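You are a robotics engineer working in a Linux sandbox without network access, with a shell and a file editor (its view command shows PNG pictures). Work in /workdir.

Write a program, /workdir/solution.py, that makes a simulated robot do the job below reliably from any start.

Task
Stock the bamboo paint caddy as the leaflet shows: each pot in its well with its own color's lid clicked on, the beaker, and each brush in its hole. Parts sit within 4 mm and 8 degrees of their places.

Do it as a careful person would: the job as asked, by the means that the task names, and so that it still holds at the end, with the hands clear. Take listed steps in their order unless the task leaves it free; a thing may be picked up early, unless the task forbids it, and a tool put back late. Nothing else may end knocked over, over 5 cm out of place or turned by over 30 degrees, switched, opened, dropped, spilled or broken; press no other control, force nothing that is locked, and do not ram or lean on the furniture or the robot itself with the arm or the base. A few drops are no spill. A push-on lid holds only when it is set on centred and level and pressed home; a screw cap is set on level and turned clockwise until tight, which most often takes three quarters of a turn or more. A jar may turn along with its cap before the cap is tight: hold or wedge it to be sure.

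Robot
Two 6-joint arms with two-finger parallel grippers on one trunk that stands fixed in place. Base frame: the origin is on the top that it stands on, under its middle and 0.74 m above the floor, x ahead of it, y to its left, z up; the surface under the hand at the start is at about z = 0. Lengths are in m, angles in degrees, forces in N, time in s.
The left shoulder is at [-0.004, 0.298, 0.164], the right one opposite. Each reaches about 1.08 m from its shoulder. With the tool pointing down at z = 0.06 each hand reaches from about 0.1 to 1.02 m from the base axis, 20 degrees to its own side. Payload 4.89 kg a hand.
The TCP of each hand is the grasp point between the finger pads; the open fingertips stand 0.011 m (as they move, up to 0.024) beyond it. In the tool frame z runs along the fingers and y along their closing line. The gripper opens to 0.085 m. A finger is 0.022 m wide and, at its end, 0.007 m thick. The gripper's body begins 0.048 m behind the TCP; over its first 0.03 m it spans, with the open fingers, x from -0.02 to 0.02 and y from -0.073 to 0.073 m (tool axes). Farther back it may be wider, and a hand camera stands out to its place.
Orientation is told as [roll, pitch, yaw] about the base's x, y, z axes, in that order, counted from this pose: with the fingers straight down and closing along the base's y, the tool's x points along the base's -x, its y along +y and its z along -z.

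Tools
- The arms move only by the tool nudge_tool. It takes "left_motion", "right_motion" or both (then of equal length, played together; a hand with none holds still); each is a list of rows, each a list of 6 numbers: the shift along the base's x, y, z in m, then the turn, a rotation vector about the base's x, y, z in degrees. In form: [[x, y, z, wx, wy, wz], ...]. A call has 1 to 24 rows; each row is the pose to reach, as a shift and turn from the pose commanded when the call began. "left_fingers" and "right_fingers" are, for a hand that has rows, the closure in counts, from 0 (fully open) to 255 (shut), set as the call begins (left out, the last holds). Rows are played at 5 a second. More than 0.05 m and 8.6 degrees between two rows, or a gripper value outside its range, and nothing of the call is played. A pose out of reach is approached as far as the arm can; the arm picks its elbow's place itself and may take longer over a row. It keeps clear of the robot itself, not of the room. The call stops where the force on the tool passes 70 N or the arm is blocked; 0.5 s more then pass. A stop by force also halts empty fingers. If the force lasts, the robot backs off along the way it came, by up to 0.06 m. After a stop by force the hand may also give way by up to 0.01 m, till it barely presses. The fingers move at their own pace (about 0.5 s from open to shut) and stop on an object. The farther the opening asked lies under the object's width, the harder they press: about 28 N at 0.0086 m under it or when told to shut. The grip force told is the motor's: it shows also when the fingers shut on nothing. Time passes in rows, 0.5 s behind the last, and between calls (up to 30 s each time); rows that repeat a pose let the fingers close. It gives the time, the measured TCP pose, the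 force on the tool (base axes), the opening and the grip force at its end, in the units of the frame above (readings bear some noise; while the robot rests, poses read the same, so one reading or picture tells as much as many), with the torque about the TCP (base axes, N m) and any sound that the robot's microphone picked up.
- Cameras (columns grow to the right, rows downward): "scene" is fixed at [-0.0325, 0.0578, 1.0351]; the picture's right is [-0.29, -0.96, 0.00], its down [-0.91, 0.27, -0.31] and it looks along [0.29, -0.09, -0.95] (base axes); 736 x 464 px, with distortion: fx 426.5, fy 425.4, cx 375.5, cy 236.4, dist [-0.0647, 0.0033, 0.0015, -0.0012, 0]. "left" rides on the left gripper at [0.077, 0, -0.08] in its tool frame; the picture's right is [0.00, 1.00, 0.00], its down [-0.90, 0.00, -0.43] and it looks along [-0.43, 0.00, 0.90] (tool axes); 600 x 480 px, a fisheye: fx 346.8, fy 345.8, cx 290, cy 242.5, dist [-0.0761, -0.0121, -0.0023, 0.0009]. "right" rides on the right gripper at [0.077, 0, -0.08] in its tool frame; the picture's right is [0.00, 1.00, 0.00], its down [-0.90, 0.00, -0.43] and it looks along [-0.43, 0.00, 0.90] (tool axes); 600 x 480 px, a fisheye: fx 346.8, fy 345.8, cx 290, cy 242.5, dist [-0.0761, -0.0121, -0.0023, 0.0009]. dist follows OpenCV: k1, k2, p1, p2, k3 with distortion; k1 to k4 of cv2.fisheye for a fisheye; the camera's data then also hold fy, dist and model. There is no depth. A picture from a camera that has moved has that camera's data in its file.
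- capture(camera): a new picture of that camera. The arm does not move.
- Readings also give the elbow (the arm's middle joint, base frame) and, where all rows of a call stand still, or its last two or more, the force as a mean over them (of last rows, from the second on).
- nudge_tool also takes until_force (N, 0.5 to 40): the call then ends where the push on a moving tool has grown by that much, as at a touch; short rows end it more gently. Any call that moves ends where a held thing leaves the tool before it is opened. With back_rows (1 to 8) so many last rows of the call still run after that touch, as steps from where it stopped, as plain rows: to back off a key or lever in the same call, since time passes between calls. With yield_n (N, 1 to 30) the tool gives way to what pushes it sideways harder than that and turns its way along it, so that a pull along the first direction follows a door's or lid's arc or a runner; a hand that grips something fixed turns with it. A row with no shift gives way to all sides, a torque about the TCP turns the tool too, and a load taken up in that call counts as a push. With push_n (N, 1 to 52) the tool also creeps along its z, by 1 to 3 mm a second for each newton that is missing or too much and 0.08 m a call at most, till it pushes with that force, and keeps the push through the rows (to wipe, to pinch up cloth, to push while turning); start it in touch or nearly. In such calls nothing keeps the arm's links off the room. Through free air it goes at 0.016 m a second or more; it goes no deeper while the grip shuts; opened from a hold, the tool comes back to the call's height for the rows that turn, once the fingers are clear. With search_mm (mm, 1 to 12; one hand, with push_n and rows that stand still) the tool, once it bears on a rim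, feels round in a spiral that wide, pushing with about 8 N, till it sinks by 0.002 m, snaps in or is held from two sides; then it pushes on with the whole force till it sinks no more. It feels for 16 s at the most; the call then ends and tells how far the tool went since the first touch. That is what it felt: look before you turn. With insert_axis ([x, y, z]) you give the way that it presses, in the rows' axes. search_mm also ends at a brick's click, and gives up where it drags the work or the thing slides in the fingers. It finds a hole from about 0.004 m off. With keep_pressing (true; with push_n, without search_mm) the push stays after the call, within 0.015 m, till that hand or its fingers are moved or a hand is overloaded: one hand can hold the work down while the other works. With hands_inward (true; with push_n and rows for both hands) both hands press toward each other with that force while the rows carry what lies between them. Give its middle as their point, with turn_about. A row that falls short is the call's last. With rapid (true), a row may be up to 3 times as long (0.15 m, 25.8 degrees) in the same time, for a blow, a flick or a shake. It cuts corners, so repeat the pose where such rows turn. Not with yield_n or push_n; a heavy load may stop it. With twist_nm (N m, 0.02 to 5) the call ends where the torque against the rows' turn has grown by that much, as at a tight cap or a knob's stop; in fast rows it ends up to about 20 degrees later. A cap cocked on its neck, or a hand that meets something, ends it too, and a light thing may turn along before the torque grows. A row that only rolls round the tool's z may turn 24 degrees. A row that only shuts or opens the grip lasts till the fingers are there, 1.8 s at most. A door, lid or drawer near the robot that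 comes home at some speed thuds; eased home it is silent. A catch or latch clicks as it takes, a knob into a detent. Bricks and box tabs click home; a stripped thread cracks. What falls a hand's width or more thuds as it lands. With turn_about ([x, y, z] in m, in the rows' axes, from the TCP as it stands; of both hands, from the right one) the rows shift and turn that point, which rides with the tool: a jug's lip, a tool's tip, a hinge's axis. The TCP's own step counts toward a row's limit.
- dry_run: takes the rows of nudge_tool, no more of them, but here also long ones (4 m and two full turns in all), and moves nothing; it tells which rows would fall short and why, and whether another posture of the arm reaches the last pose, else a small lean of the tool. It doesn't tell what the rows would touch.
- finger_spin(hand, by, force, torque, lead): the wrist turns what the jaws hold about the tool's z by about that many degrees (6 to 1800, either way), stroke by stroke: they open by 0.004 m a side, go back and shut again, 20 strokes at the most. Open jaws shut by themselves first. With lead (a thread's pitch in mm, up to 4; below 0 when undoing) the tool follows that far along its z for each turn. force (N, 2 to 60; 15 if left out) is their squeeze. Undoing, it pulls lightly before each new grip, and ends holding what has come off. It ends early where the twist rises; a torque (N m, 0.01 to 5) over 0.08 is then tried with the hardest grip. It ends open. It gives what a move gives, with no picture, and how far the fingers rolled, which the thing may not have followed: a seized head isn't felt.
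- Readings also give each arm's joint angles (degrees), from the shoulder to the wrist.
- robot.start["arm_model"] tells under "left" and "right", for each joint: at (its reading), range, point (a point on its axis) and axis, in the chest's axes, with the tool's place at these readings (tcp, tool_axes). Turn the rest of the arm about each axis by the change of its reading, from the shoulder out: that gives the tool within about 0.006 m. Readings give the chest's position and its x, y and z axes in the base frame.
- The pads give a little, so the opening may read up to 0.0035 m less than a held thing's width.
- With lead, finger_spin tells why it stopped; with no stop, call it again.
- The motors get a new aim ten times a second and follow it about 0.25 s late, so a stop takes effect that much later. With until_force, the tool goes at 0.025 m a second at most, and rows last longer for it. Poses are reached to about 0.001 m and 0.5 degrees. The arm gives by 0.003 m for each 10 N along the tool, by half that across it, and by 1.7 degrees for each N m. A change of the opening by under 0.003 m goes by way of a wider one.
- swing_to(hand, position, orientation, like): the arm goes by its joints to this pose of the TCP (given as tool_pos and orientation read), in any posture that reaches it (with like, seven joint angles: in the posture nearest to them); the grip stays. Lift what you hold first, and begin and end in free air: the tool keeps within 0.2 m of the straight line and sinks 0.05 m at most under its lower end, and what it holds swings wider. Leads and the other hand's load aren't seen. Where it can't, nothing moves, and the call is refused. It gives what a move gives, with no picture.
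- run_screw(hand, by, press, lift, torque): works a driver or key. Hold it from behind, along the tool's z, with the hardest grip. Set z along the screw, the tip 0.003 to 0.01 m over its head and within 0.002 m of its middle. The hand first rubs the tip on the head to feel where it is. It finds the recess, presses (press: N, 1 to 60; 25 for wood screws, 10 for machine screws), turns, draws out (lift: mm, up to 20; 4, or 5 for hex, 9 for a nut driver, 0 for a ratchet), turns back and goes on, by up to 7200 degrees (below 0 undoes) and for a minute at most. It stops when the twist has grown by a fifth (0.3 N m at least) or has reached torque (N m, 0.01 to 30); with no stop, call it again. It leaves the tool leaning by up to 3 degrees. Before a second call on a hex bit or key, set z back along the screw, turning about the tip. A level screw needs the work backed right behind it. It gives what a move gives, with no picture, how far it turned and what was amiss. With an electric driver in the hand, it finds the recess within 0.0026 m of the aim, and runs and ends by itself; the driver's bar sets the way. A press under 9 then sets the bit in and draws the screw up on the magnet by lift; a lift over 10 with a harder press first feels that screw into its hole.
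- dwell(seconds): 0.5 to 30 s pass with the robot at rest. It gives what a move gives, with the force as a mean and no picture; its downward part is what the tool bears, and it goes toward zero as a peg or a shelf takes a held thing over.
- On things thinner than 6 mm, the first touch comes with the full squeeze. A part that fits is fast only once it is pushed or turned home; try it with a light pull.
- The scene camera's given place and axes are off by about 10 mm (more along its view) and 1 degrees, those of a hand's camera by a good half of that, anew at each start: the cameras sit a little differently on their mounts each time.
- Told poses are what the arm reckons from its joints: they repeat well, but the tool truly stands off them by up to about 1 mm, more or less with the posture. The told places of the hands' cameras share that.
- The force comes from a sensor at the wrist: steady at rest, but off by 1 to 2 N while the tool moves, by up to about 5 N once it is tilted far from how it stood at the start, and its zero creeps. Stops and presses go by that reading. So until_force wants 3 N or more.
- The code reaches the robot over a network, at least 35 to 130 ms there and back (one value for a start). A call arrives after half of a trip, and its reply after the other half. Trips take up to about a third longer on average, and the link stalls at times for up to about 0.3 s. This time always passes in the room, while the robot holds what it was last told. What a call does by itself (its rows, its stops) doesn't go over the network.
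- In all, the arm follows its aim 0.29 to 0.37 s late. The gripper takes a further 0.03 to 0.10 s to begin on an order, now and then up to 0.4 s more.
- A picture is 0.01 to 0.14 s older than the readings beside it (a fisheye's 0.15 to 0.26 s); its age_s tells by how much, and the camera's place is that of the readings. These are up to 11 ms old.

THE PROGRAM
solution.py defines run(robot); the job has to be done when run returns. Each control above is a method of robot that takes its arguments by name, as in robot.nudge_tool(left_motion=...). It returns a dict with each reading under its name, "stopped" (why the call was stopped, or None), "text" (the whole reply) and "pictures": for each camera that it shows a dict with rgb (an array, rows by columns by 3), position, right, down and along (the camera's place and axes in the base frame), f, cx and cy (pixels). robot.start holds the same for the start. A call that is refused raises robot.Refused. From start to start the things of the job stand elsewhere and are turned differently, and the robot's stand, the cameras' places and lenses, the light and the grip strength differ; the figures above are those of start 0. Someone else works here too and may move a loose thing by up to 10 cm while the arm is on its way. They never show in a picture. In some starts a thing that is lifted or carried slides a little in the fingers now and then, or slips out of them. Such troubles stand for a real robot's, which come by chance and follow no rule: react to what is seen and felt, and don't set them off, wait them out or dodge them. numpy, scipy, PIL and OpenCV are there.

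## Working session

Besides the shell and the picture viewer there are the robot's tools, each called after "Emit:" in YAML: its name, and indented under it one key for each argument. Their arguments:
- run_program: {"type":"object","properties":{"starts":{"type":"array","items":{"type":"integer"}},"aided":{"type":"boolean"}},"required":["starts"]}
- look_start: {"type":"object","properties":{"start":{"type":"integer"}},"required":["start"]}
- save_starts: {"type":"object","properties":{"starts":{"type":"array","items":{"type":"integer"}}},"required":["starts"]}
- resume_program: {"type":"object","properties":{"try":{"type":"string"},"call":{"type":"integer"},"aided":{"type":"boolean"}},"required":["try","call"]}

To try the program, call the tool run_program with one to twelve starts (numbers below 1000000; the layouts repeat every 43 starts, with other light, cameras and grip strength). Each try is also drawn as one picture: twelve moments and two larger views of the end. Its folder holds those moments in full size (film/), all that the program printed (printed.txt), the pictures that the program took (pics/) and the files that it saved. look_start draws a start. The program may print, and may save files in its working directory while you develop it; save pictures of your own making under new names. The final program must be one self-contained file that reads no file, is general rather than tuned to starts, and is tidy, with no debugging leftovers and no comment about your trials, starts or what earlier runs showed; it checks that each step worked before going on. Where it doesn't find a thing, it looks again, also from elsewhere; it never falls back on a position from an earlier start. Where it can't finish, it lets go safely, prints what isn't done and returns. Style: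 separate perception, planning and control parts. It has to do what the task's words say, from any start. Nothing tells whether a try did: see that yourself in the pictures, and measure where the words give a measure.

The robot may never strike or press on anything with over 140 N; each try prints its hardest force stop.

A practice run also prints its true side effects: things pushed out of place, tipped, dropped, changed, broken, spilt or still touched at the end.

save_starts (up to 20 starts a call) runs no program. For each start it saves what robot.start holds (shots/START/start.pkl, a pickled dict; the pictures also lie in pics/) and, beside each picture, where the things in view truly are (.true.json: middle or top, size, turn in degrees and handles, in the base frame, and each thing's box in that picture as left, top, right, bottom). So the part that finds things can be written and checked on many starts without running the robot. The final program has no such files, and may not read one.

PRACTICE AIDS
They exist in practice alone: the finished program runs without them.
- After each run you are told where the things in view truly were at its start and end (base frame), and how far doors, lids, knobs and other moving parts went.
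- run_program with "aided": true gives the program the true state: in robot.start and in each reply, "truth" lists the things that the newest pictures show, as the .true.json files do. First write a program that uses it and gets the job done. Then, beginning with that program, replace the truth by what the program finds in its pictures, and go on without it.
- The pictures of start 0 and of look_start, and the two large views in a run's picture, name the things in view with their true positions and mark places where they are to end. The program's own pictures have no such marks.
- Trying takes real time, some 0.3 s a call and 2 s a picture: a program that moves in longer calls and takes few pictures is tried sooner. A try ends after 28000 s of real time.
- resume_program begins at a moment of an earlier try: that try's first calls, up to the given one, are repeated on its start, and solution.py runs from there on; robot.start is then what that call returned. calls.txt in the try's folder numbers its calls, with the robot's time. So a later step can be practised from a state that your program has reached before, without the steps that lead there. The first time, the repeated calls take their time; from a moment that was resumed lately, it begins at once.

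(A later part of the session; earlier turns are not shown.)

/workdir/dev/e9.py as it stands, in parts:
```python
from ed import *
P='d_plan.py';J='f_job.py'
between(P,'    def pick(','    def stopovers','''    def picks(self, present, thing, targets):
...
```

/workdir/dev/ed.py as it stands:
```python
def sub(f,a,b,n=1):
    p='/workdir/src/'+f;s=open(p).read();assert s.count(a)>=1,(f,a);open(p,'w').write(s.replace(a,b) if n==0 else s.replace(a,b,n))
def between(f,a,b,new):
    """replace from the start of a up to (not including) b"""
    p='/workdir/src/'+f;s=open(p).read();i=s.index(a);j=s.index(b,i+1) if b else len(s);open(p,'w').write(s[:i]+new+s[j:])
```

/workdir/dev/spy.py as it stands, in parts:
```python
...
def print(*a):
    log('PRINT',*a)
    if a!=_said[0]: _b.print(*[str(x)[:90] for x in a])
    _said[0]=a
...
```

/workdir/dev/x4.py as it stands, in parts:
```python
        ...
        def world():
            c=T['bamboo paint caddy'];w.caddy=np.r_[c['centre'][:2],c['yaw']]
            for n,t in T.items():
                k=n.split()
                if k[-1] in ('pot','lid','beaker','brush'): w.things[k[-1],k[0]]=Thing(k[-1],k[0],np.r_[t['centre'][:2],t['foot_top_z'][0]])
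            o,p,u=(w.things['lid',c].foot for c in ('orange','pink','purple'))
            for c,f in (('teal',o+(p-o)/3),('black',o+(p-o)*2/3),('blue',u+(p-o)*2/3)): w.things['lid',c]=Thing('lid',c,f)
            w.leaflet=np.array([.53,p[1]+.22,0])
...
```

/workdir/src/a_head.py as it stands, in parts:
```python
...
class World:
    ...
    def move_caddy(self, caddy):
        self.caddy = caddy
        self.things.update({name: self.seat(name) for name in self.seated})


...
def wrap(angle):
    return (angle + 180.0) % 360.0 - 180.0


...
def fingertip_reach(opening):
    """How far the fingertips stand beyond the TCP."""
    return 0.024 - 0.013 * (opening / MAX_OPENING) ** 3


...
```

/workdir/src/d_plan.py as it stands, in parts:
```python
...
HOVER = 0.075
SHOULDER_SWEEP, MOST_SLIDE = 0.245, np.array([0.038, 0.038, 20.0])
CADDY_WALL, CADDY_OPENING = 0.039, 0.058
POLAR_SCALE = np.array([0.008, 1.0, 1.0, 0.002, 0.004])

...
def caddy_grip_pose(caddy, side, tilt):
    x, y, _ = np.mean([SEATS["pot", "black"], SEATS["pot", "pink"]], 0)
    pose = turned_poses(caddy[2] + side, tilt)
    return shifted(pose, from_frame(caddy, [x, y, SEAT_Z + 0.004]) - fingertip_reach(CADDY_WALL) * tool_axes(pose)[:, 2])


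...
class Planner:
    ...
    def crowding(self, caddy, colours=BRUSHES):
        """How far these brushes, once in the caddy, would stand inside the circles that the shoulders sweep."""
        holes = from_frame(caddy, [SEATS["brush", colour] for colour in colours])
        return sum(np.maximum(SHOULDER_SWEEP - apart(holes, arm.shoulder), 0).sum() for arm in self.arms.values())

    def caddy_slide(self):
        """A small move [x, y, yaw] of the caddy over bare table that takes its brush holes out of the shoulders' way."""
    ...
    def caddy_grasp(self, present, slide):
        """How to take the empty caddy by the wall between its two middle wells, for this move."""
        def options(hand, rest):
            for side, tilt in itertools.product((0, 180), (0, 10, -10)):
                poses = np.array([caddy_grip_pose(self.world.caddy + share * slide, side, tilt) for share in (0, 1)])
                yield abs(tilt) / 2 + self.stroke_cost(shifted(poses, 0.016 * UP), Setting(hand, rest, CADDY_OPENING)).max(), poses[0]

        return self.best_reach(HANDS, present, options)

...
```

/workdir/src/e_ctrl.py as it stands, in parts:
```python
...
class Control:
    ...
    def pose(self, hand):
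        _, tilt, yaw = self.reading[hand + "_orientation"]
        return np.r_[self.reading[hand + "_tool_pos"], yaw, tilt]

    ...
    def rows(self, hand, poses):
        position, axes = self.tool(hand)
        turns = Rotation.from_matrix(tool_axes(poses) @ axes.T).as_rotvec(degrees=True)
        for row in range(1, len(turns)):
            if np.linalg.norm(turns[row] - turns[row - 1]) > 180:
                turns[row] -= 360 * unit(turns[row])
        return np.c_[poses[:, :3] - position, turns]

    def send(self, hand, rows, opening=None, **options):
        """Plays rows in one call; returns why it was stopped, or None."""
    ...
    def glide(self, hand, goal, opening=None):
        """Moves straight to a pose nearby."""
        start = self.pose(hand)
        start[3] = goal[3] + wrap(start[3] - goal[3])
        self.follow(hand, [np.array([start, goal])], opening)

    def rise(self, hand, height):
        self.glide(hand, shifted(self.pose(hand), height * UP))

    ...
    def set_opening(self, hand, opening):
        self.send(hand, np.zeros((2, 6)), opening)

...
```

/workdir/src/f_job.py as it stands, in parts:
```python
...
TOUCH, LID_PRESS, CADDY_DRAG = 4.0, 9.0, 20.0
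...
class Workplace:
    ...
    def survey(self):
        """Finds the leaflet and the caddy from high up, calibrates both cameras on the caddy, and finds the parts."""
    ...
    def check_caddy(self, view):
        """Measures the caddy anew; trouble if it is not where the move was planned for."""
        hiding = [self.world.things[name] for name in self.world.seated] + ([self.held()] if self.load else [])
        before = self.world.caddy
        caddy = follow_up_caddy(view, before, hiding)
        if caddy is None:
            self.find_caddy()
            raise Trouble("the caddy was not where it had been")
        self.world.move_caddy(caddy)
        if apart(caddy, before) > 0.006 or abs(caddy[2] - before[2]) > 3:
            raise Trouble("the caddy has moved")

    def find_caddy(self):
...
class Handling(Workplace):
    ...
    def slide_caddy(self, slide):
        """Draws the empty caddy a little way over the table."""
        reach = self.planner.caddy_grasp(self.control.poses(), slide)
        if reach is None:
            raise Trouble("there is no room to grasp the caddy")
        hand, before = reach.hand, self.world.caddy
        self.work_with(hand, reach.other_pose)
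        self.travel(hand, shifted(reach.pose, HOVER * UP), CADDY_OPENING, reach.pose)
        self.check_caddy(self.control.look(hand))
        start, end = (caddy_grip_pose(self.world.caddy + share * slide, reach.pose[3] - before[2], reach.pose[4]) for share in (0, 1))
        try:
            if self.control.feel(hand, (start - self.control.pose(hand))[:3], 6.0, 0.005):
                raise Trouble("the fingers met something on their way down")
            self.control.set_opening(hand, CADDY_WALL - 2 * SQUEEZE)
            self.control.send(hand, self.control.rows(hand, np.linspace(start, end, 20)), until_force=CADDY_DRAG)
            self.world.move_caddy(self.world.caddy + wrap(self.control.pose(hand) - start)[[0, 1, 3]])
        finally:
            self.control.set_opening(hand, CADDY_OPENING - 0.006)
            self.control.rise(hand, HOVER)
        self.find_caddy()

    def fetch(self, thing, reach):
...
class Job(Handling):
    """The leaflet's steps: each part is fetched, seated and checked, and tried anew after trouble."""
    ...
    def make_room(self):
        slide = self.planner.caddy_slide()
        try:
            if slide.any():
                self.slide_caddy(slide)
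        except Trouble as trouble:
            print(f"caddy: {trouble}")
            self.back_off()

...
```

```bash
cd /workdir/dev; cat > e12.py <<'E'
from ed import *
P='d_plan.py';J='f_job.py'
sub(P,'''SHOULDER_SWEEP, MOST_SLIDE = 0.245, np.array([0.038, 0.038, 20.0])
CADDY_WALL, CADDY_OPENING = 0.039, 0.058
''','''SHOULDER_SWEEP, MOST_CROWDING = 0.245, 0.035
MOST_SLIDE, CADDY_OPENING = np.array([0.040, 0.040, 23.0]), 0.079
''')
sub(P,'SEAT_Z + 0.004]) - fingertip_reach(CADDY_WALL)','CADDY_TOP - 0.009]) - fingertip_reach(CADDY_OPENING)')
sub(P,'"""How to take the empty caddy by the wall between its two middle wells, for this move."""','"""How to hook the open fingers into the empty caddy\'s two middle wells, for this move."""')
sub(P,'(0, 10, -10)):\n                poses = np.array([caddy','(0, 10, -10)):\n                poses = np.array([caddy')
between(J,'''            self.control.set_opening(hand, CADDY_WALL''','''        self.find_caddy()

    def fetch''','''            self.control.send(hand, self.control.rows(hand, np.linspace(start, end, 20)), until_force=CADDY_DRAG)
            drawn = wrap(self.control.pose(hand) - start)
            self.world.move_caddy(self.world.caddy + drawn[[0, 1, 3]])
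            self.control.glide(hand, start + 0.88 * drawn)
        finally:
            self.control.rise(hand, HOVER)
''')
sub(J,'"""Draws the empty caddy a little way over the table."""','"""Draws the empty caddy a little way over the table, with a finger in each of two wells."""')
sub(J,'''        slide = self.planner.caddy_slide()
        try:
            if slide.any():
''','''        """Brushes that stand too near a shoulder would shut its arm in, so the caddy is moved away from there first."""
        try:
            if self.planner.crowding(self.world.caddy) > MOST_CROWDING and (slide := self.planner.caddy_slide()).any():
''')
E
python e12.py; OMP_NUM_THREADS=1 python pl3.py 5 6 12; cat > slide1.py <<'E'


def _work(self):
    self.survey(); self.make_room(); print(self.planner.crowding(self.world.caddy))
Job.work=_work
E
sh mk.sh dev/slide1.py
```

```text
5 slide [ 10.  40. -23.] 0.159->0.008 ('right', np.float64(0.0)) R R R R R R R R L R L-10 L L-10 L-10 R R R R 16s
6 slide [10.   40.   17.25] 0.117->0.011 ('left', np.float64(0.0)) L L L R R R L L L R L-20 L L L L R-15 R R 16s
12 slide [ 30.  20. -23.] 0.112->0.003 ('right', np.float64(0.0)) R10 R R R R R R R L R L-10 R L L-10 L R R R 17s
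2130 solution.py
```

Emit:
run_program:
  starts: [5,6,12]
  aided: true

```text
start 5: the program ran to its end; ended at 173 s after 84 calls; force stops 0; side effects: none; picture: runs/020_start5/film.png
truly, at the start (base frame, m): bamboo paint caddy middle [0.246, -0.203, 0.012], turned -165.0 degrees; yellow paint pot middle [0.504, -0.04, 0.018], turned -169.0 degrees; orange paint pot middle [0.403, 0.141, 0.018], turned 103.0 degrees; pink paint pot middle [0.31, 0.152, 0.018], turned 136.0 degrees; purple paint pot middle [0.263, -0.031, 0.018], turned -111.0 degrees; blue paint pot middle [0.378, -0.031, 0.018], turned -162.0 degrees; teal paint pot middle [0.369, 0.063, 0.018], turned -131.0 degrees; black paint pot middle [0.17, 0.004, 0.018], turned 38.0 degrees; white beaker middle [0.495, -0.25, 0.031], turned 174.0 degrees; red mop brush middle [0.503, -0.539, 0.081], turned -105.0 degrees; green filbert brush middle [0.445, -0.523, 0.076], turned -105.0 degrees; blue detail brush middle [0.561, -0.555, 0.071], turned -105.0 degrees; yellow pot lid middle [0.279, -0.447, 0.024], turned -91.0 degrees; orange pot lid middle [0.202, -0.368, 0.024], turned -91.0 degrees; pink pot lid middle [0.436, -0.372, 0.024], turned -91.0 degrees; purple pot lid middle [0.201, -0.446, 0.024], turned -91.0 degrees
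truly, at the end (base frame, m): bamboo paint caddy middle [0.253, -0.175, 0.012], turned -174.0 degrees; yellow paint pot middle [0.504, -0.04, 0.018], turned -169.0 degrees; orange paint pot middle [0.403, 0.141, 0.018], turned 103.0 degrees; pink paint pot middle [0.31, 0.152, 0.018], turned 136.0 degrees; purple paint pot middle [0.263, -0.031, 0.018], turned -111.0 degrees; blue paint pot middle [0.378, -0.031, 0.018], turned -162.0 degrees; teal paint pot middle [0.369, 0.063, 0.018], turned -131.0 degrees; black paint pot middle [0.17, 0.004, 0.018], turned 38.0 degrees; white beaker middle [0.495, -0.25, 0.031], turned 174.0 degrees; red mop brush middle [0.503, -0.539, 0.081], turned -105.0 degrees; green filbert brush middle [0.445, -0.523, 0.076], turned -105.0 degrees; blue detail brush middle [0.561, -0.555, 0.071], turned -105.0 degrees; yellow pot lid middle [0.279, -0.447, 0.024], turned -91.0 degrees; orange pot lid middle [0.202, -0.368, 0.024], turned -91.0 degrees; pink pot lid middle [0.436, -0.372, 0.024], turned -91.0 degrees; purple pot lid middle [0.201, -0.446, 0.024], turned -91.0 degrees
caddy: stopped in row 3 (right hand): the held thing left the tool; the commanded pose is 
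0.005740988841383771
Not done: black pot, teal pot, blue pot, purple pot, pink pot, orange pot, yellow pot, bla

start 6: the program ran to its end; ended at 129 s after 64 calls; force stops 0; side effects: none; picture: runs/020_start6/film.png
truly, at the start (base frame, m): bamboo paint caddy middle [0.183, -0.115, 0.012], turned -96.0 degrees; yellow paint pot middle [0.238, 0.206, 0.018], turned -71.0 degrees; orange paint pot middle [0.294, 0.094, 0.018], turned 49.0 degrees; pink paint pot middle [0.087, 0.11, 0.018], turned -14.0 degrees; purple paint pot middle [0.427, -0.145, 0.018], turned -26.0 degrees; blue paint pot middle [0.444, 0.044, 0.018], turned -165.0 degrees; teal paint pot middle [0.501, 0.223, 0.018], turned 3.0 degrees; black paint pot middle [0.479, 0.133, 0.018], turned 60.0 degrees; white beaker middle [0.342, -0.182, 0.031], turned -32.0 degrees; red mop brush middle [0.271, -0.498, 0.081], turned -86.0 degrees; green filbert brush middle [0.211, -0.502, 0.076], turned -86.0 degrees; blue detail brush middle [0.331, -0.494, 0.071], turned -86.0 degrees; yellow pot lid middle [0.277, -0.418, 0.024], turned -92.0 degrees; orange pot lid middle [0.201, -0.338, 0.024], turned -92.0 degrees; pink pot lid middle [0.435, -0.345, 0.024], turned -92.0 degrees; purple pot lid middle [0.199, -0.416, 0.024], turned -92.0 degrees
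truly, at the end (base frame, m): bamboo paint caddy middle [0.191, -0.08, 0.012], turned -91.0 degrees; yellow paint pot middle [0.238, 0.206, 0.018], turned -71.0 degrees; orange paint pot middle [0.294, 0.094, 0.018], turned 49.0 degrees; pink paint pot middle [0.087, 0.11, 0.018], turned -14.0 degrees; purple paint pot middle [0.427, -0.145, 0.018], turned -26.0 degrees; blue paint pot middle [0.444, 0.044, 0.018], turned -165.0 degrees; teal paint pot middle [0.501, 0.223, 0.018], turned 3.0 degrees; black paint pot middle [0.479, 0.133, 0.018], turned 60.0 degrees; white beaker middle [0.342, -0.182, 0.031], turned -32.0 degrees; red mop brush middle [0.271, -0.498, 0.081], turned -86.0 degrees; green filbert brush middle [0.211, -0.502, 0.076], turned -86.0 degrees; blue detail brush middle [0.331, -0.494, 0.071], turned -86.0 degrees; yellow pot lid middle [0.277, -0.418, 0.024], turned -92.0 degrees; orange pot lid middle [0.201, -0.338, 0.024], turned -92.0 degrees; pink pot lid middle [0.435, -0.345, 0.024], turned -92.0 degrees; purple pot lid middle [0.199, -0.416, 0.024], turned -92.0 degrees
0.02434287897038942
Not done: black pot, teal pot, blue pot, purple pot, pink pot, orange pot, yellow pot, bla

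start 12: the program ran to its end; ended at 194 s after 92 calls; force stops 0; side effects: none; picture: runs/020_start12/film.png
truly, at the start (base frame, m): bamboo paint caddy middle [0.202, -0.186, 0.012], turned -170.0 degrees; yellow paint pot middle [0.114, 0.082, 0.018], turned -127.0 degrees; orange paint pot middle [0.289, -0.008, 0.018], turned -1.0 degrees; pink paint pot middle [0.293, 0.202, 0.018], turned -18.0 degrees; purple paint pot middle [0.427, -0.09, 0.018], turned -133.0 degrees; blue paint pot middle [0.328, 0.101, 0.018], turned -133.0 degrees; teal paint pot middle [0.231, 0.067, 0.018], turned -119.0 degrees; black paint pot middle [0.113, -0.021, 0.018], turned 92.0 degrees; white beaker middle [0.61, 0.065, 0.031], turned 45.0 degrees; red mop brush middle [0.339, -0.546, 0.081], turned -86.0 degrees; green filbert brush middle [0.279, -0.55, 0.076], turned -86.0 degrees; blue detail brush middle [0.399, -0.542, 0.071], turned -86.0 degrees; yellow pot lid middle [0.289, -0.463, 0.024], turned -93.0 degrees; orange pot lid middle [0.216, -0.38, 0.024], turned -93.0 degrees; pink pot lid middle [0.45, -0.394, 0.024], turned -93.0 degrees; purple pot lid middle [0.211, -0.458, 0.024], turned -93.0 degrees
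truly, at the end (base frame, m): bamboo paint caddy middle [0.23, -0.173, 0.012], turned -180.0 degrees; yellow paint pot middle [0.114, 0.082, 0.018], turned -127.0 degrees; orange paint pot middle [0.289, -0.008, 0.018], turned -1.0 degrees; pink paint pot middle [0.293, 0.202, 0.018], turned -18.0 degrees; purple paint pot middle [0.427, -0.09, 0.018], turned -133.0 degrees; blue paint pot middle [0.328, 0.101, 0.018], turned -133.0 degrees; teal paint pot middle [0.231, 0.067, 0.018], turned -119.0 degrees; black paint pot middle [0.113, -0.021, 0.018], turned 92.0 degrees; white beaker middle [0.61, 0.065, 0.031], turned 45.0 degrees; red mop brush middle [0.339, -0.546, 0.081], turned -86.0 degrees; green filbert brush middle [0.279, -0.55, 0.076], turned -86.0 degrees; blue detail brush middle [0.399, -0.542, 0.071], turned -86.0 degrees; yellow pot lid middle [0.289, -0.463, 0.024], turned -93.0 degrees; orange pot lid middle [0.216, -0.38, 0.024], turned -93.0 degrees; pink pot lid middle [0.45, -0.394, 0.024], turned -93.0 degrees; purple pot lid middle [0.211, -0.458, 0.024], turned -93.0 degrees
0.042392185500853496
Not done: black pot, teal pot, blue pot, purple pot, pink pot, orange pot, yellow pot, bla
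```

```bash
cd /workdir; ls; wc -l src/*; cat dev/mk.sh; cat dev/slide1.py; ls runs | tail -12
```

```text
dev
pics
runs
shots
solution.py
src
start0
  251 src/a_head.py
   90 src/b1_view.py
  235 src/b2_fit.py
  262 src/b3_find.py
  147 src/b4_fallen.py
   94 src/c_kin.py
  405 src/d_plan.py
  126 src/e_ctrl.py
  455 src/f_job.py
 2065 total
#!/bin/sh
# mk.sh [final] : builds solution.py
cd /workdir; if [ "$1" = final ]; then cat src/*.py > solution.py; else cat src/*.py dev/spy.py $1 > solution.py; fi; python -c "import ast;ast.parse(open('solution.py').read())"; wc -l solution.py


def _work(self):
    self.survey(); self.make_room(); print(self.planner.crowding(self.world.caddy))
Job.work=_work
016_start3
018_start3
018_start8
019_start49
019_start50
019_start55
019_start61
019_start63
019_start67
020_start12
020_start5
020_start6
```

```bash
cd /workdir; cat src/a_head.py src/f_job.py
```

```text
"""Stock the bamboo paint caddy as its leaflet shows.

Parts of this file:
  the kit and the robot   what the leaflet asks for, and the sizes of things
  perception              finds and measures things in the hand cameras' pictures
  planning                arm kinematics, clearances, choice of grasps and paths
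  control                 motions, grips and guarded presses
  the job                 the leaflet's steps, each one checked
Lengths are in metres and angles in degrees, in the base frame unless told otherwise.
"""
import contextlib
import copy
import functools
import itertools
from dataclasses import dataclass, field, replace

import cv2
import numpy as np
from scipy.ndimage import gaussian_filter, gaussian_filter1d, maximum_filter
from scipy.optimize import least_squares
from scipy.sparse.csgraph import dijkstra
from scipy.spatial import KDTree
from scipy.spatial.transform import Rotation

# ======================================================================================
# The kit and the robot
# ======================================================================================

UP = np.array([0.0, 0.0, 1.0])
HANDS = ("left", "right")

# The caddy's own frame has x toward the brush holes and y toward the beaker's row.
CADDY_HALF = np.array([0.155, 0.073])
CADDY_TOP = 0.024
SEAT_Z = 0.008
SEATS = {
    ("pot", "blue"): (-0.124, 0.034, 0.0196),
    ("pot", "teal"): (-0.059, 0.034, 0.0196),
    ("pot", "black"): (0.006, 0.034, 0.0196),
    ("beaker", "white"): (0.074, 0.034, 0.0230),
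    ("pot", "yellow"): (-0.124, -0.038, 0.0196),
    ("pot", "orange"): (-0.059, -0.038, 0.0196),
    ("pot", "pink"): (0.006, -0.038, 0.0196),
    ("pot", "purple"): (0.071, -0.038, 0.0196),
    ("brush", "red"): (0.134, 0.046, 0.00565),
    ("brush", "green"): (0.134, 0.0, 0.00565),
    ("brush", "blue"): (0.134, -0.046, 0.00565),
}
BACK_ROW = ("black", "teal", "blue")
FRONT_ROW = ("purple", "pink", "orange", "yellow")
PAINTS = BACK_ROW + FRONT_ROW
LEAFLET_STEPS = (
    [("pot", colour) for colour in BACK_ROW],
    [("pot", colour) for colour in FRONT_ROW],
    [("lid", colour) for colour in BACK_ROW],
    [("lid", colour) for colour in FRONT_ROW],
    [("beaker", "white")],
    [("brush", colour) for colour in ("blue", "green", "red")],
)
PARTS = sum(LEAFLET_STEPS, [])

WOOD_HUE = 33
PAINT_HUES = {"orange": 23, "yellow": 51, "teal": 184, "blue": 227, "purple": 270, "pink": 338}
BRUSH_HUES = {"red": 3, "green": 121, "blue": 229}

# Lines that show on the parts, as (height above the foot, radius).
POT_PAINT, POT_RIM, POT_FOOT = [(0.0360, 0.0200), (0.0285, 0.0191)], (0.0355, 0.0209), (0.001, 0.0170)
POT_BODY = [(0.0, 0.0166), (0.027, 0.0204)]
LID_SIDE = [(0.0, 0.0249), (0.0073, 0.0251)]
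BEAKER_RIM, BEAKER_WALL = (0.0625, 0.0260), [(0.0, 0.0208), (0.062, 0.0269)]
BRUSH_HANDLE, BRUSH_HEAD = [(0.0, 0.0035), (0.004, 0.0044), (0.012, 0.0049), (0.068, 0.0062)], 0.0497

LEAFLET_WIDTH, LEAFLET_LENGTH, LEAFLET_LEAN = 0.42, 0.312, 28.3
LEAFLET_PICTURE = (-0.101, 0.052)


@dataclass(frozen=True)
class Shape:
    """A round part: its size, where the fingers take it, and the heights of its foot."""
    height: float
    foot_radius: float
    radius: float
    grip_height: float
    grip_depth: float
    grip_width: float
    stock_z: float
    seated_z: float


POT = Shape(0.036, 0.0170, 0.0220, 0.034, 0.009, 0.0424, 0.0, SEAT_Z)
LID = Shape(0.0083, 0.0255, 0.0255, 0.004, 0.011, 0.0512, 0.0197, 0.0387)
BEAKER = Shape(0.062, 0.0210, 0.0270, 0.056, 0.004, 0.0536, 0.0, SEAT_Z)
BRUSHES = {
    "red": Shape(0.150, 0.005, 0.0090, 0.103, 0.009, 0.0144, 0.006, SEAT_Z),
    "green": Shape(0.140, 0.005, 0.0065, 0.093, 0.009, 0.0120, 0.006, SEAT_Z),
    "blue": Shape(0.130, 0.005, 0.0065, 0.083, 0.009, 0.0120, 0.006, SEAT_Z),
}


@dataclass(frozen=True)
class Thing:
    """A part of the kit where it was last seen: the middle of its foot, and its axis."""
    kind: str
    colour: str
    foot: np.ndarray
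    axis: np.ndarray = field(default_factory=UP.copy)
    fallen: bool = False

    @property
    def name(self):
        return self.kind, self.colour

    @property
    def shape(self):
        return {"pot": POT, "lid": LID, "beaker": BEAKER}.get(self.kind) or BRUSHES[self.colour]

    @property
    def middle(self):
        return self.at(self.shape.height / 2)

    @property
    def lean(self):
        return np.degrees(np.arccos(np.clip(self.axis[2], -1, 1)))

    def at(self, height):
        return self.foot + np.multiply.outer(height, self.axis)

    def rims(self, count=12, margin=0.0):
        """Points round both ends."""
        ends = ((0.0, self.shape.foot_radius), (self.shape.height, self.shape.radius))
        return np.vstack([circle(self.at(height), self.axis, radius + margin, count)[0] for height, radius in ends])


@dataclass
class World:
    """What has been found so far; the caddy and the leaflet are frames [x, y, yaw].
    For a part that is lost, it holds the place near which to look for it."""
    things: dict = field(default_factory=dict)
    caddy: np.ndarray = None
    leaflet: np.ndarray = None
    seated: set = field(default_factory=set)
    lost: dict = field(default_factory=dict)
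    clutter: np.ndarray = None

    def lose(self, name, near):
        self.things.pop(name, None)
        self.seated.discard(name)
        self.lost[name] = near * [1, 1, 0]

    def find(self, thing):
        self.things[thing.name] = thing
        self.lost.pop(thing.name, None)

    def seat(self, name):
        """The part as it is to sit in the caddy."""
        kind, colour = name
        x, y, _ = SEATS["pot" if kind == "lid" else kind, colour]
        part = Thing(kind, colour, np.zeros(3))
        return replace(part, foot=from_frame(self.caddy, [x, y, part.shape.seated_z]))

    def move_caddy(self, caddy):
        self.caddy = caddy
        self.things.update({name: self.seat(name) for name in self.seated})


MAST_PLATE = np.array(list(itertools.product((-0.03, 0.078), (-0.028, 0.028), (0.085, 0.110))))
MAX_OPENING = 0.085
TOOL_DOWN = np.diag([-1.0, 1.0, -1.0])
CAMERA_PLACE = np.array([0.077, 0.0, -0.08])
CAMERA_AXES = Rotation.from_euler("y", -25.5, degrees=True).as_matrix() @ np.array(
    [[0.0, -1.0, 0.0], [1.0, 0.0, 0.0], [0.0, 0.0, 1.0]])


def hue_of(name):
    kind, colour = name
    return (BRUSH_HUES if kind == "brush" else PAINT_HUES).get(colour)


def unit(vector):
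    vector = np.asarray(vector, float)
    return vector / np.maximum(np.linalg.norm(vector, axis=-1, keepdims=True), 1e-12)


def apart(first, second):
    """The level distance between two places."""
    return np.linalg.norm(np.subtract(first[..., :2], second[..., :2]), axis=-1)


def wrap(angle):
    return (angle + 180.0) % 360.0 - 180.0


def level(angle):
    """Horizontal unit vectors at these angles from the base's x."""
    angle = np.radians(angle)
    return np.stack([np.cos(angle), np.sin(angle), np.zeros_like(angle)], axis=-1)


def bearing(vector):
    return np.degrees(np.arctan2(vector[..., 1], vector[..., 0]))


def turn(rotation_vector):
    return Rotation.from_rotvec(rotation_vector, degrees=True).as_matrix()


def tool_axes(poses):
    """Tool axes of poses [x, y, z, yaw, tilt]; the tilt is about the fingers' closing line."""
    poses = np.asarray(poses, float)
    angles = poses[..., [4, 3]].reshape(-1, 2)
    axes = Rotation.from_euler("yz", angles, degrees=True).as_matrix() @ TOOL_DOWN
    return axes.reshape(poses.shape[:-1] + (3, 3))


def read_tool(reading, hand):
    """Position and axes of a tool as a reading tells them."""
    angles = reading[hand + "_orientation"]
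    axes = Rotation.from_euler("xyz", angles, degrees=True).as_matrix() @ TOOL_DOWN
    return np.array(reading[hand + "_tool_pos"], float), axes


def from_frame(frame, points):
    """Base coordinates of points given in a frame [x, y, yaw] on the table."""
    return np.asarray(points, float) @ turn(frame[2] * UP).T + [frame[0], frame[1], 0.0]


def into_frame(frame, points):
    return (np.asarray(points, float) - [frame[0], frame[1], 0.0]) @ turn(frame[2] * UP)


def in_tool(thing, position, axes):
    return replace(thing, foot=(thing.foot - position) @ axes, axis=thing.axis @ axes)


def in_base(load, position, axes):
    return replace(load, foot=position + axes @ load.foot, axis=axes @ load.axis)


def fingertip_reach(opening):
    """How far the fingertips stand beyond the TCP."""
    return 0.024 - 0.013 * (opening / MAX_OPENING) ** 3


def circle(centre, axis, radius, count):
    """Points round a circle, and the outward direction at each."""
    first = unit(np.cross(axis, [0.0, 1.0, 0.0] if abs(axis[1]) < 0.9 else UP))
    angles = np.linspace(0, 2 * np.pi, count, endpoint=False)[:, None]
    outward = np.cos(angles) * first + np.sin(angles) * np.cross(axis, first)
    return centre + radius * outward, outward


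# ======================================================================================
# The job
# ======================================================================================

FIRST_LOOKS = [
    ("right", (0.45, -0.40, 0.33, 0, 10)), ("left", (0.50, -0.08, 0.33, 0, 0)), ("left", (0.33, -0.10, 0.33, 0, 20)),
    ("left", (0.50, 0.20, 0.33, 0, 0)), ("left", (0.33, 0.18, 0.33, 0, 20)), ("right", (0.55, -0.25, 0.42, 0, 10)),
    ("right", (0.50, -0.55, 0.42, 0, 10)), ("left", (0.50, 0.00, 0.48, 0, 15)),
]
CALIBRATION_LOOKS = [(0.0, 0.30, 0), (-0.04, 0.22, -100), (0.0, 0.18, 0), (0.04, 0.22, 100), (0.0, 0.28, 50), (0.0, 0.28, -50)]
ATTEMPTS, SETBACKS = 12, 3
SQUEEZE = 0.008
TOUCH, LID_PRESS, CADDY_DRAG = 4.0, 9.0, 20.0
HOLE_TRIES = 0.0012 * np.array([(0, 0), (0, 0), (1, 0), (-1, 0), (0, 1), (0, -1), (2, 0), (-2, 0), (1, 1), (-1, -1), (1, -1), (-1, 1)])


class Workplace:
    """Moves the hands about and keeps what is known of the things up to date."""

    def __init__(self, robot):
        self.world = World()
        self.control = Control(robot)
        self.planner = Planner(robot.start, self.world)
        self.hand = HANDS[0]
        self.load = None
        self.pressed_home = set()

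    def travel(self, hand, goal, opening=None, onward=None):
        """Brings a hand to a pose by a clear path; a further pose is checked for reach as well."""
        load = self.load if hand == self.hand else None
        setting = Setting(hand, self.control.pose(other(hand)), max(opening or 0, self.control.opening(hand)),
                          load, (load.name,) if load else ())
        for detour in (0, 2, 4):
            legs = self.planner.route(self.control.pose(hand), np.array(goal, float), setting, detour)
            if legs and self.control.in_reach(hand, legs + ([] if onward is None else [onward])):
                self.control.follow(hand, legs, opening)
                return
        raise Trouble(f"the {hand} hand has no clear path")

    def work_with(self, hand, other_pose):
        """Makes this the working hand, with the other one waiting in that pose."""
        if np.linalg.norm((self.control.pose(other(hand)) - other_pose)[:3]) > 0.02:
            try:
                self.travel(other(hand), other_pose)
            except Trouble:
                self.travel(hand, self.planner.rest_poses(hand)[0])
                self.travel(other(hand), other_pose)
        self.hand = hand

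    def look_at(self, target, distance, yaw=0, hands=HANDS):
        reach = self.planner.viewpoint([self.hand] if self.load else hands, self.control.poses(), target, distance, yaw)
        if reach is None:
            raise Trouble("there is no place to look from")
        self.work_with(reach.hand, reach.other_pose)
        self.travel(self.hand, reach.pose, None if self.load else MAX_OPENING)
        return self.control.look(self.hand)

    def survey(self):
        """Finds the leaflet and the caddy from high up, calibrates both cameras on the caddy, and finds the parts."""
        for hand in HANDS:
            self.control.rise(hand, max(0.0, 0.34 - self.control.pose(hand)[2]))
        looks, uncalibrated = [], list(HANDS)
        for hand, pose in FIRST_LOOKS:
            with contextlib.suppress(Trouble):
                self.work_with(hand, self.planner.rest_poses(other(hand))[0])
                self.travel(hand, pose)
                looks.append((hand, self.control.look(hand)))
                views = [view for _, view in looks]
                self.world.leaflet = find_leaflet(views) if len(views) >= 3 else None
                while self.world.leaflet is not None and uncalibrated:
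                    self.world.caddy = spot_caddy(views)
                    looks += [(uncalibrated[0], view) for view in self.calibrate(uncalibrated[0])]
                    del uncalibrated[0]
            if not uncalibrated:
                break
        else:
            raise Trouble("the leaflet or the caddy was not found")
        views = [view.mounted(self.control.mounts[hand]) for hand, view in looks]
        leaflet = find_leaflet(views)
        self.world.leaflet = self.world.leaflet if leaflet is None else leaflet
        self.take_stock(views)

    def calibrate(self, hand):
        views = []
        for along, distance, yaw in CALIBRATION_LOOKS:
            with contextlib.suppress(Trouble):
                views.append(self.look_at(from_frame(self.world.caddy, [along, 0, CADDY_TOP]), distance, yaw, [hand]))
            fit = calibrate(views, self.world.caddy) if len(views) >= 4 else None
            if fit is not None and fit.support > 0.85:
                self.world.caddy, self.control.mounts[hand] = fit.value
                return views
        raise Trouble(f"the {hand} camera's views of the caddy do not agree")

    def sweep(self, around, views):
        """Yields ever new views of the table, outward from a place, and adds them to these."""
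        targets = from_frame(self.world.leaflet, [(x, y, 0) for x in (-0.40, -0.20, 0.0) for y in (-0.4, -0.2, 0.0, 0.2, 0.4)])
        targets = sorted(targets, key=lambda target: apart(target, around))
        for yaw, target in itertools.product((0, 70), [around * [1, 1, 0]] + targets):
            if yaw or sum(view.sees(target) and unit(view.eye - target)[2] > 0.85 for view in views) < 2:
                with contextlib.suppress(Trouble):
                    views.append(self.look_at(target, 0.36, yaw))
                    yield views[-1]

    def take_stock(self, views):
        """Looks over the table till all the parts are found."""
        fits = [fit for view in views for fit in stock_sightings(view, PARTS, self.world.leaflet)]
        more_views = self.sweep(self.world.caddy, views)
        while len(agreed(fits)) < len(PARTS) and (view := next(more_views, None)):
            fits += stock_sightings(view, PARTS, self.world.leaflet)
        self.world.things.update(agreed(fits))
        for name in PARTS - self.world.things.keys():
            self.world.lose(name, self.world.caddy)
        self.world.clutter = find_clutter(views, self.world)

    def relocate(self, name):
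        """Looks for a lost part, however it stands or lies; tells whether it was found."""
< truncated lines 368-391 >
... for name, thing in self.world.things.items():
            if name not in self.world.seated and apart(thing.foot, around) < 0.2 and thing.kind in ("pot", "beaker"):
                self.world.things[name] = follow_up(view, thing) or thing

    def check_caddy(self, view):
        """Measures the caddy anew; trouble if it is not where the move was planned for."""
        hiding = [self.world.things[name] for name in self.world.seated] + ([self.held()] if self.load else [])
        before = self.world.caddy
        caddy = follow_up_caddy(view, before, hiding)
        if caddy is None:
            self.find_caddy()
            raise Trouble("the caddy was not where it had been")
        self.world.move_caddy(caddy)
        if apart(caddy, before) > 0.006 or abs(caddy[2] - before[2]) > 3:
            raise Trouble("the caddy has moved")

    def find_caddy(self):
        hiding = [self.world.things[name] for name in self.world.seated]
        for distance, yaw in ((0.38, 0), (0.42, 70), (0.42, -70)):
            view = self.look_at(from_frame(self.world.caddy, CADDY_TOP * UP), distance, yaw)
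            caddy = follow_up_caddy(view, self.world.caddy, hiding)
            if caddy is not None:
                self.world.move_caddy(caddy)
                return view
        raise Trouble("the caddy was not found")

    def held(self):
        return in_base(self.load, *self.control.tool(self.hand))


class Handling(Workplace):
    """Takes things up and sets them down."""

    def slide_caddy(self, slide):
        """Draws the empty caddy a little way over the table, with a finger in each of two wells."""
        reach = self.planner.caddy_grasp(self.control.poses(), slide)
        if reach is None:
            raise Trouble("there is no room to grasp the caddy")
        hand, before = reach.hand, self.world.caddy
        self.work_with(hand, reach.other_pose)
        self.travel(hand, shifted(reach.pose, HOVER * UP), CADDY_OPENING, reach.pose)
        self.check_caddy(self.control.look(hand))
        start, end = (caddy_grip_pose(self.world.caddy + share * slide, reach.pose[3] - before[2], reach.pose[4]) for share in (0, 1))
        try:
            if self.control.feel(hand, (start - self.control.pose(hand))[:3], 6.0, 0.005):
                raise Trouble("the fingers met something on their way down")
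            self.control.send(hand, self.control.rows(hand, np.linspace(start, end, 20)), until_force=CADDY_DRAG)
            drawn = wrap(self.control.pose(hand) - start)
            self.world.move_caddy(self.world.caddy + drawn[[0, 1, 3]])
            self.control.glide(hand, start + 0.88 * drawn)
        finally:
            self.control.rise(hand, HOVER)
        self.find_caddy()

    def fetch(self, thing, reach):
        """Grasps a part and lifts it."""
        hand = reach.hand
        self.work_with(hand, reach.other_pose)
        self.travel(hand, shifted(reach.pose, HOVER * UP), approach_opening(thing), reach.pose)
        if not thing.fallen:
            thing = self.close_in(thing, reach)
        pick = grasp_poses(thing, *reach.pose[3:])
        if self.control.feel(hand, (pick - self.control.pose(hand))[:3], 6.0, 0.005):
            self.world.lose(thing.name, thing.middle)
            raise Trouble("the fingers met something on their way down")
        self.control.set_opening(hand, thing.shape.grip_width - SQUEEZE)
        self.pressed_home.discard(thing.name)
        self.load = between_pads(in_tool(thing, *self.control.tool(hand)))
        self.check_grip()
        self.control.rise(hand, HOVER)

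    def close_in(self, thing, reach):
        """Looks at a standing part from above it, comes down close and looks again; returns it as it is then."""
        hand = reach.hand
        view = self.control.look(hand)
        self.notice(view, thing.foot)
        found = follow_up(view, thing)
        if found is None:
            self.world.lose(thing.name, thing.foot)
            raise Trouble("it is not where it was")
        self.world.find(found)
        pick = grasp_poses(found, *reach.pose[3:])
        setting = Setting(hand, reach.other_pose, approach_opening(thing), ignore=(thing.name,), close_up=True)
        if apart(found.foot, thing.foot) > 0.012 or self.planner.slack(pick, setting)[0] < -0.001:
            raise Trouble("it needs another approach")
        self.control.glide(hand, shifted(pick, 0.028 * UP))
        fit = fit_thing([self.control.look(hand)], found, 0.003)
        if fit.support < 0.5 or apart(fit.value.foot, found.foot) > 0.004:
            raise Trouble("it moved while the hand came down")
        return fit.value

    def check_grip(self):
        if abs(self.control.opening(self.hand) - self.load.shape.grip_width) > 0.0055:
            self.world.lose(self.load.name, self.held().middle)
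            self.load = None
            raise Trouble("the fingers do not hold it")

    def measure_load(self, view):
        self.check_grip()
        before, fit = self.load, follow_up_load(view, self.load)
        if fit.support < 0.45:
            raise Trouble("it cannot be made out in the fingers")
        self.load = fit.value
        if np.linalg.norm(self.load.axis - before.axis) > np.radians(5):
            raise Trouble("it has turned in the fingers")

    def carry(self, target):
        """Brings the held part to where both it and its target are in view; returns the pose that sets it down there."""
        reach = self.planner.place(self.hand, self.control.poses(), self.load, target)
        if reach is None:
            raise Trouble("there is no room to set it down")
        self.work_with(self.hand, reach.other_pose)
        self.travel(self.hand, sighting_poses(reach.pose), onward=reach.pose)
        return reach.pose

    def touch_down(self, foot, yaw, lead, pace=0.002):
        """Lowers the held part toward a place, over the lead by feel; returns how far short of it the touch came."""
        pose = place_poses(self.load, Thing(*self.load.name, foot), yaw)
        if apart(pose, self.control.pose(self.hand)) > 0.006:
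            self.control.glide(self.hand, shifted(pose, HOVER * UP))
        self.control.glide(self.hand, shifted(pose, (lead + RUN_IN) * UP))
        self.control.steer_down(self.hand, self.load.foot, foot + lead * UP)
        touched = self.control.feel(self.hand, -(lead + 0.008) * UP, TOUCH, pace)
        self.check_grip()
        if not touched:
            raise Trouble("it meets nothing where it should")
        return self.held().foot[2] - foot[2]

    def seat(self):
        """Sets the held part into its well or hole, or clicks the held lid onto its pot."""
        name = self.load.name
        yaw = self.carry(self.world.seat(name))[3]
        view = self.control.look(self.hand)
        self.measure_load(view)
        self.check_caddy(view)
        if self.load.kind == "lid":
            self.click_on(view, yaw)
        else:
            self.insert(yaw)
        self.world.find(self.world.seat(name))
        self.release()

    def insert(self, yaw):
        """A brush that meets the caddy's top tells by that where its foot is, and then tries round about."""
        foot = self.world.seat(self.load.name).foot
        for ahead, aside in HOLE_TRIES if self.load.kind == "brush" else HOLE_TRIES[:1]:
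            short = self.touch_down(foot + ahead * level(yaw) + aside * level(yaw + 90), yaw, CADDY_TOP - SEAT_Z + 0.007)
            if short < 0.007:
                return
            if self.load.kind == "brush" and abs(short + SEAT_Z - CADDY_TOP) < 0.007:
                self.load = with_foot_at(self.load, *self.control.tool(self.hand), CADDY_TOP)
        raise Trouble("it does not go home")

    def click_on(self, view, yaw):
        foot = self.world.seat(self.load.name).foot
        pot = confirm(view, self.world.seat(("pot", self.load.colour)), 0.003)
        if pot is not None:
            foot[:2] = pot.at(POT.height)[:2]
        clicks = self.control.clicks
        if self.touch_down(foot, yaw, 0.011, 0.001) > 0.004 and self.control.clicks == clicks:
            raise Trouble("it does not sit on its pot")
        self.control.feel(self.hand, -0.006 * UP, LID_PRESS, 0.001)
        if self.control.clicks == clicks and self.held().foot[2] > foot[2] + 0.001:
            raise Trouble("it does not click")
        self.pressed_home.add(self.load.name)

    def set_down(self, target):
        """Stands or lays the held part at a place outside the caddy."""
        pose = self.carry(target)
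        self.control.glide(self.hand, shifted(pose, HOVER * UP))
        self.let_go(HOVER + 0.01)

    def let_go(self, depth):
        """Lowers the held part till it rests on something, and opens the hand."""
        self.control.feel(self.hand, -depth * UP, TOUCH, 0.003)
        self.world.lose(self.load.name, self.held().middle)
        self.release()

    def release(self):
        opening, self.load = release_opening(self.load), None
        self.control.set_opening(self.hand, opening)
        self.control.rise(self.hand, HOVER)

    def back_off(self):
        """Lifts the working hand clear after trouble, and finds out whether it still holds its part."""
        with contextlib.suppress(Trouble):
            if self.load:
                self.check_grip()
        setting = Setting(self.hand, self.control.pose(other(self.hand)), self.control.opening(self.hand), self.load,
                          (self.load.name,) if self.load else ())
        lifts = np.arange(0.0, 0.12, 0.02)
        clear = self.planner.slack(shifted(np.tile(self.control.pose(self.hand), (len(lifts), 1)), np.outer(lifts, UP)), setting)
        with contextlib.suppress(Trouble):
            self.control.rise(self.hand, lifts[np.minimum(clear, 0).argmax()])


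class Job(Handling):
    """The leaflet's steps: each part is fetched, seated and checked, and tried anew after trouble."""

    def work(self):
        self.survey()
        self.make_room()
        for name in self.order():
            self.stock(name)
        for name in self.review():
            self.stock(name)

    def make_room(self):
        """Brushes that stand too near a shoulder would shut its arm in, so the caddy is moved away from there first."""
        try:
            if self.planner.crowding(self.world.caddy) > MOST_CROWDING and (slide := self.planner.caddy_slide()).any():
                self.slide_caddy(slide)
        except Trouble as trouble:
            print(f"caddy: {trouble}")
            self.back_off()

    def order(self):
        """The leaflet's order; among the brushes, one that would be in a shoulder's way comes last."""
        return sorted(PARTS, key=lambda name: name[0] == "brush" and self.planner.crowding(self.world.caddy, name[1:]))

    def stock(self, name):
        kind, colour = name
        if kind == "lid" and ("pot", colour) not in self.world.seated:
            return
        setbacks = 0
        for attempt in range(ATTEMPTS):
            self.planner.variety = 1.5 * max(0, attempt - 2)
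            if name in self.world.lost and not self.relocate(name):
                print(f"{colour} {kind}: it was not found")
                return
            try:
                if self.load and setbacks >= SETBACKS:
                    self.put_away()
                elif self.advance(name):
                    self.world.seated.add(name)
                    return
            except Trouble as trouble:
                print(f"{colour} {kind}: {trouble}")
                self.back_off()
            setbacks = setbacks + 1 if self.load else 0
        if self.load:
            self.put_away()

    def advance(self, name):
        """Brings a part to its seat, or to a place from which that can be done; tells whether it is seated then."""
        if self.load is None:
            thing = self.world.things[name]
            if self.is_seated(thing):
                return True
            reach = self.planner.pick(self.control.poses(), thing)
            if reach is None:
                self.relay(thing)
                return False
            self.fetch(thing, reach)
        self.seat()
        if not self.is_seated(confirm(self.control.look(self.hand), self.world.seat(name), 0.003)):
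            self.world.lose(name, self.world.seat(name).foot)
            raise Trouble("it does not show in its place")
        return True

    def is_seated(self, thing):
        if thing is None or thing.kind == "lid" and thing.name not in self.pressed_home:
            return False
        return thing.lean < 5 and np.linalg.norm(thing.middle - self.world.seat(thing.name).middle) < 0.003

    def relay(self, thing):
        stopover, reach = self.planner.relay(self.control.poses(), thing)
        if reach is None:
            raise Trouble("neither hand can bring it to its place")
        self.fetch(thing, reach)
        self.set_down(stopover)

    def put_away(self):
        """Sets the held part down at a free place, or else right below."""
        for target in self.planner.stopovers(self.held()):
            try:
                if self.load and self.planner.place(self.hand, self.control.poses(), self.load, target):
                    self.set_down(target)
            except Trouble:
                self.back_off()
        if self.load:
            self.let_go(self.held().foot[2] + 0.01)

    def review(self):
        """Looks over the stocked caddy; returns the parts that do not show in their places."""
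        doubtful = [(kind, colour) for kind, colour in self.order() if (kind, colour) in self.world.seated
                    and not (kind == "pot" and ("lid", colour) in self.world.seated)]
        self.planner.variety = 0.0
        for yaw in (0, 0, 60, -60, 100):
            with contextlib.suppress(Trouble):
                if doubtful:
                    view = self.look_at(self.world.seat(doubtful[0]).middle, 0.26, yaw)
                    self.check_caddy(view)
                    doubtful = [name for name in doubtful if not self.is_seated(confirm(view, self.world.seat(name), 0.003))]
        for name in doubtful:
            self.world.lose(name, self.world.seat(name).foot)
            yield name

    def clear_hands(self):
        for hand in (self.hand, other(self.hand)):
            for pose in self.planner.rest_poses(hand):
                with contextlib.suppress(Trouble):
                    if self.planner.swings_clear(hand, self.control.pose(hand), pose, self.world.things.values()):
                        self.travel(hand, pose)
                        break


def run(robot):
    job = Job(robot)
    try:
        job.work()
    except Trouble as trouble:
        print(f"Stopped: {trouble}")
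    job.clear_hands()
    missing = [f"{colour} {kind}" for kind, colour in PARTS if (kind, colour) not in job.world.seated]
    print("Not done: " + ", ".join(missing) if missing else "The caddy is stocked.")
```

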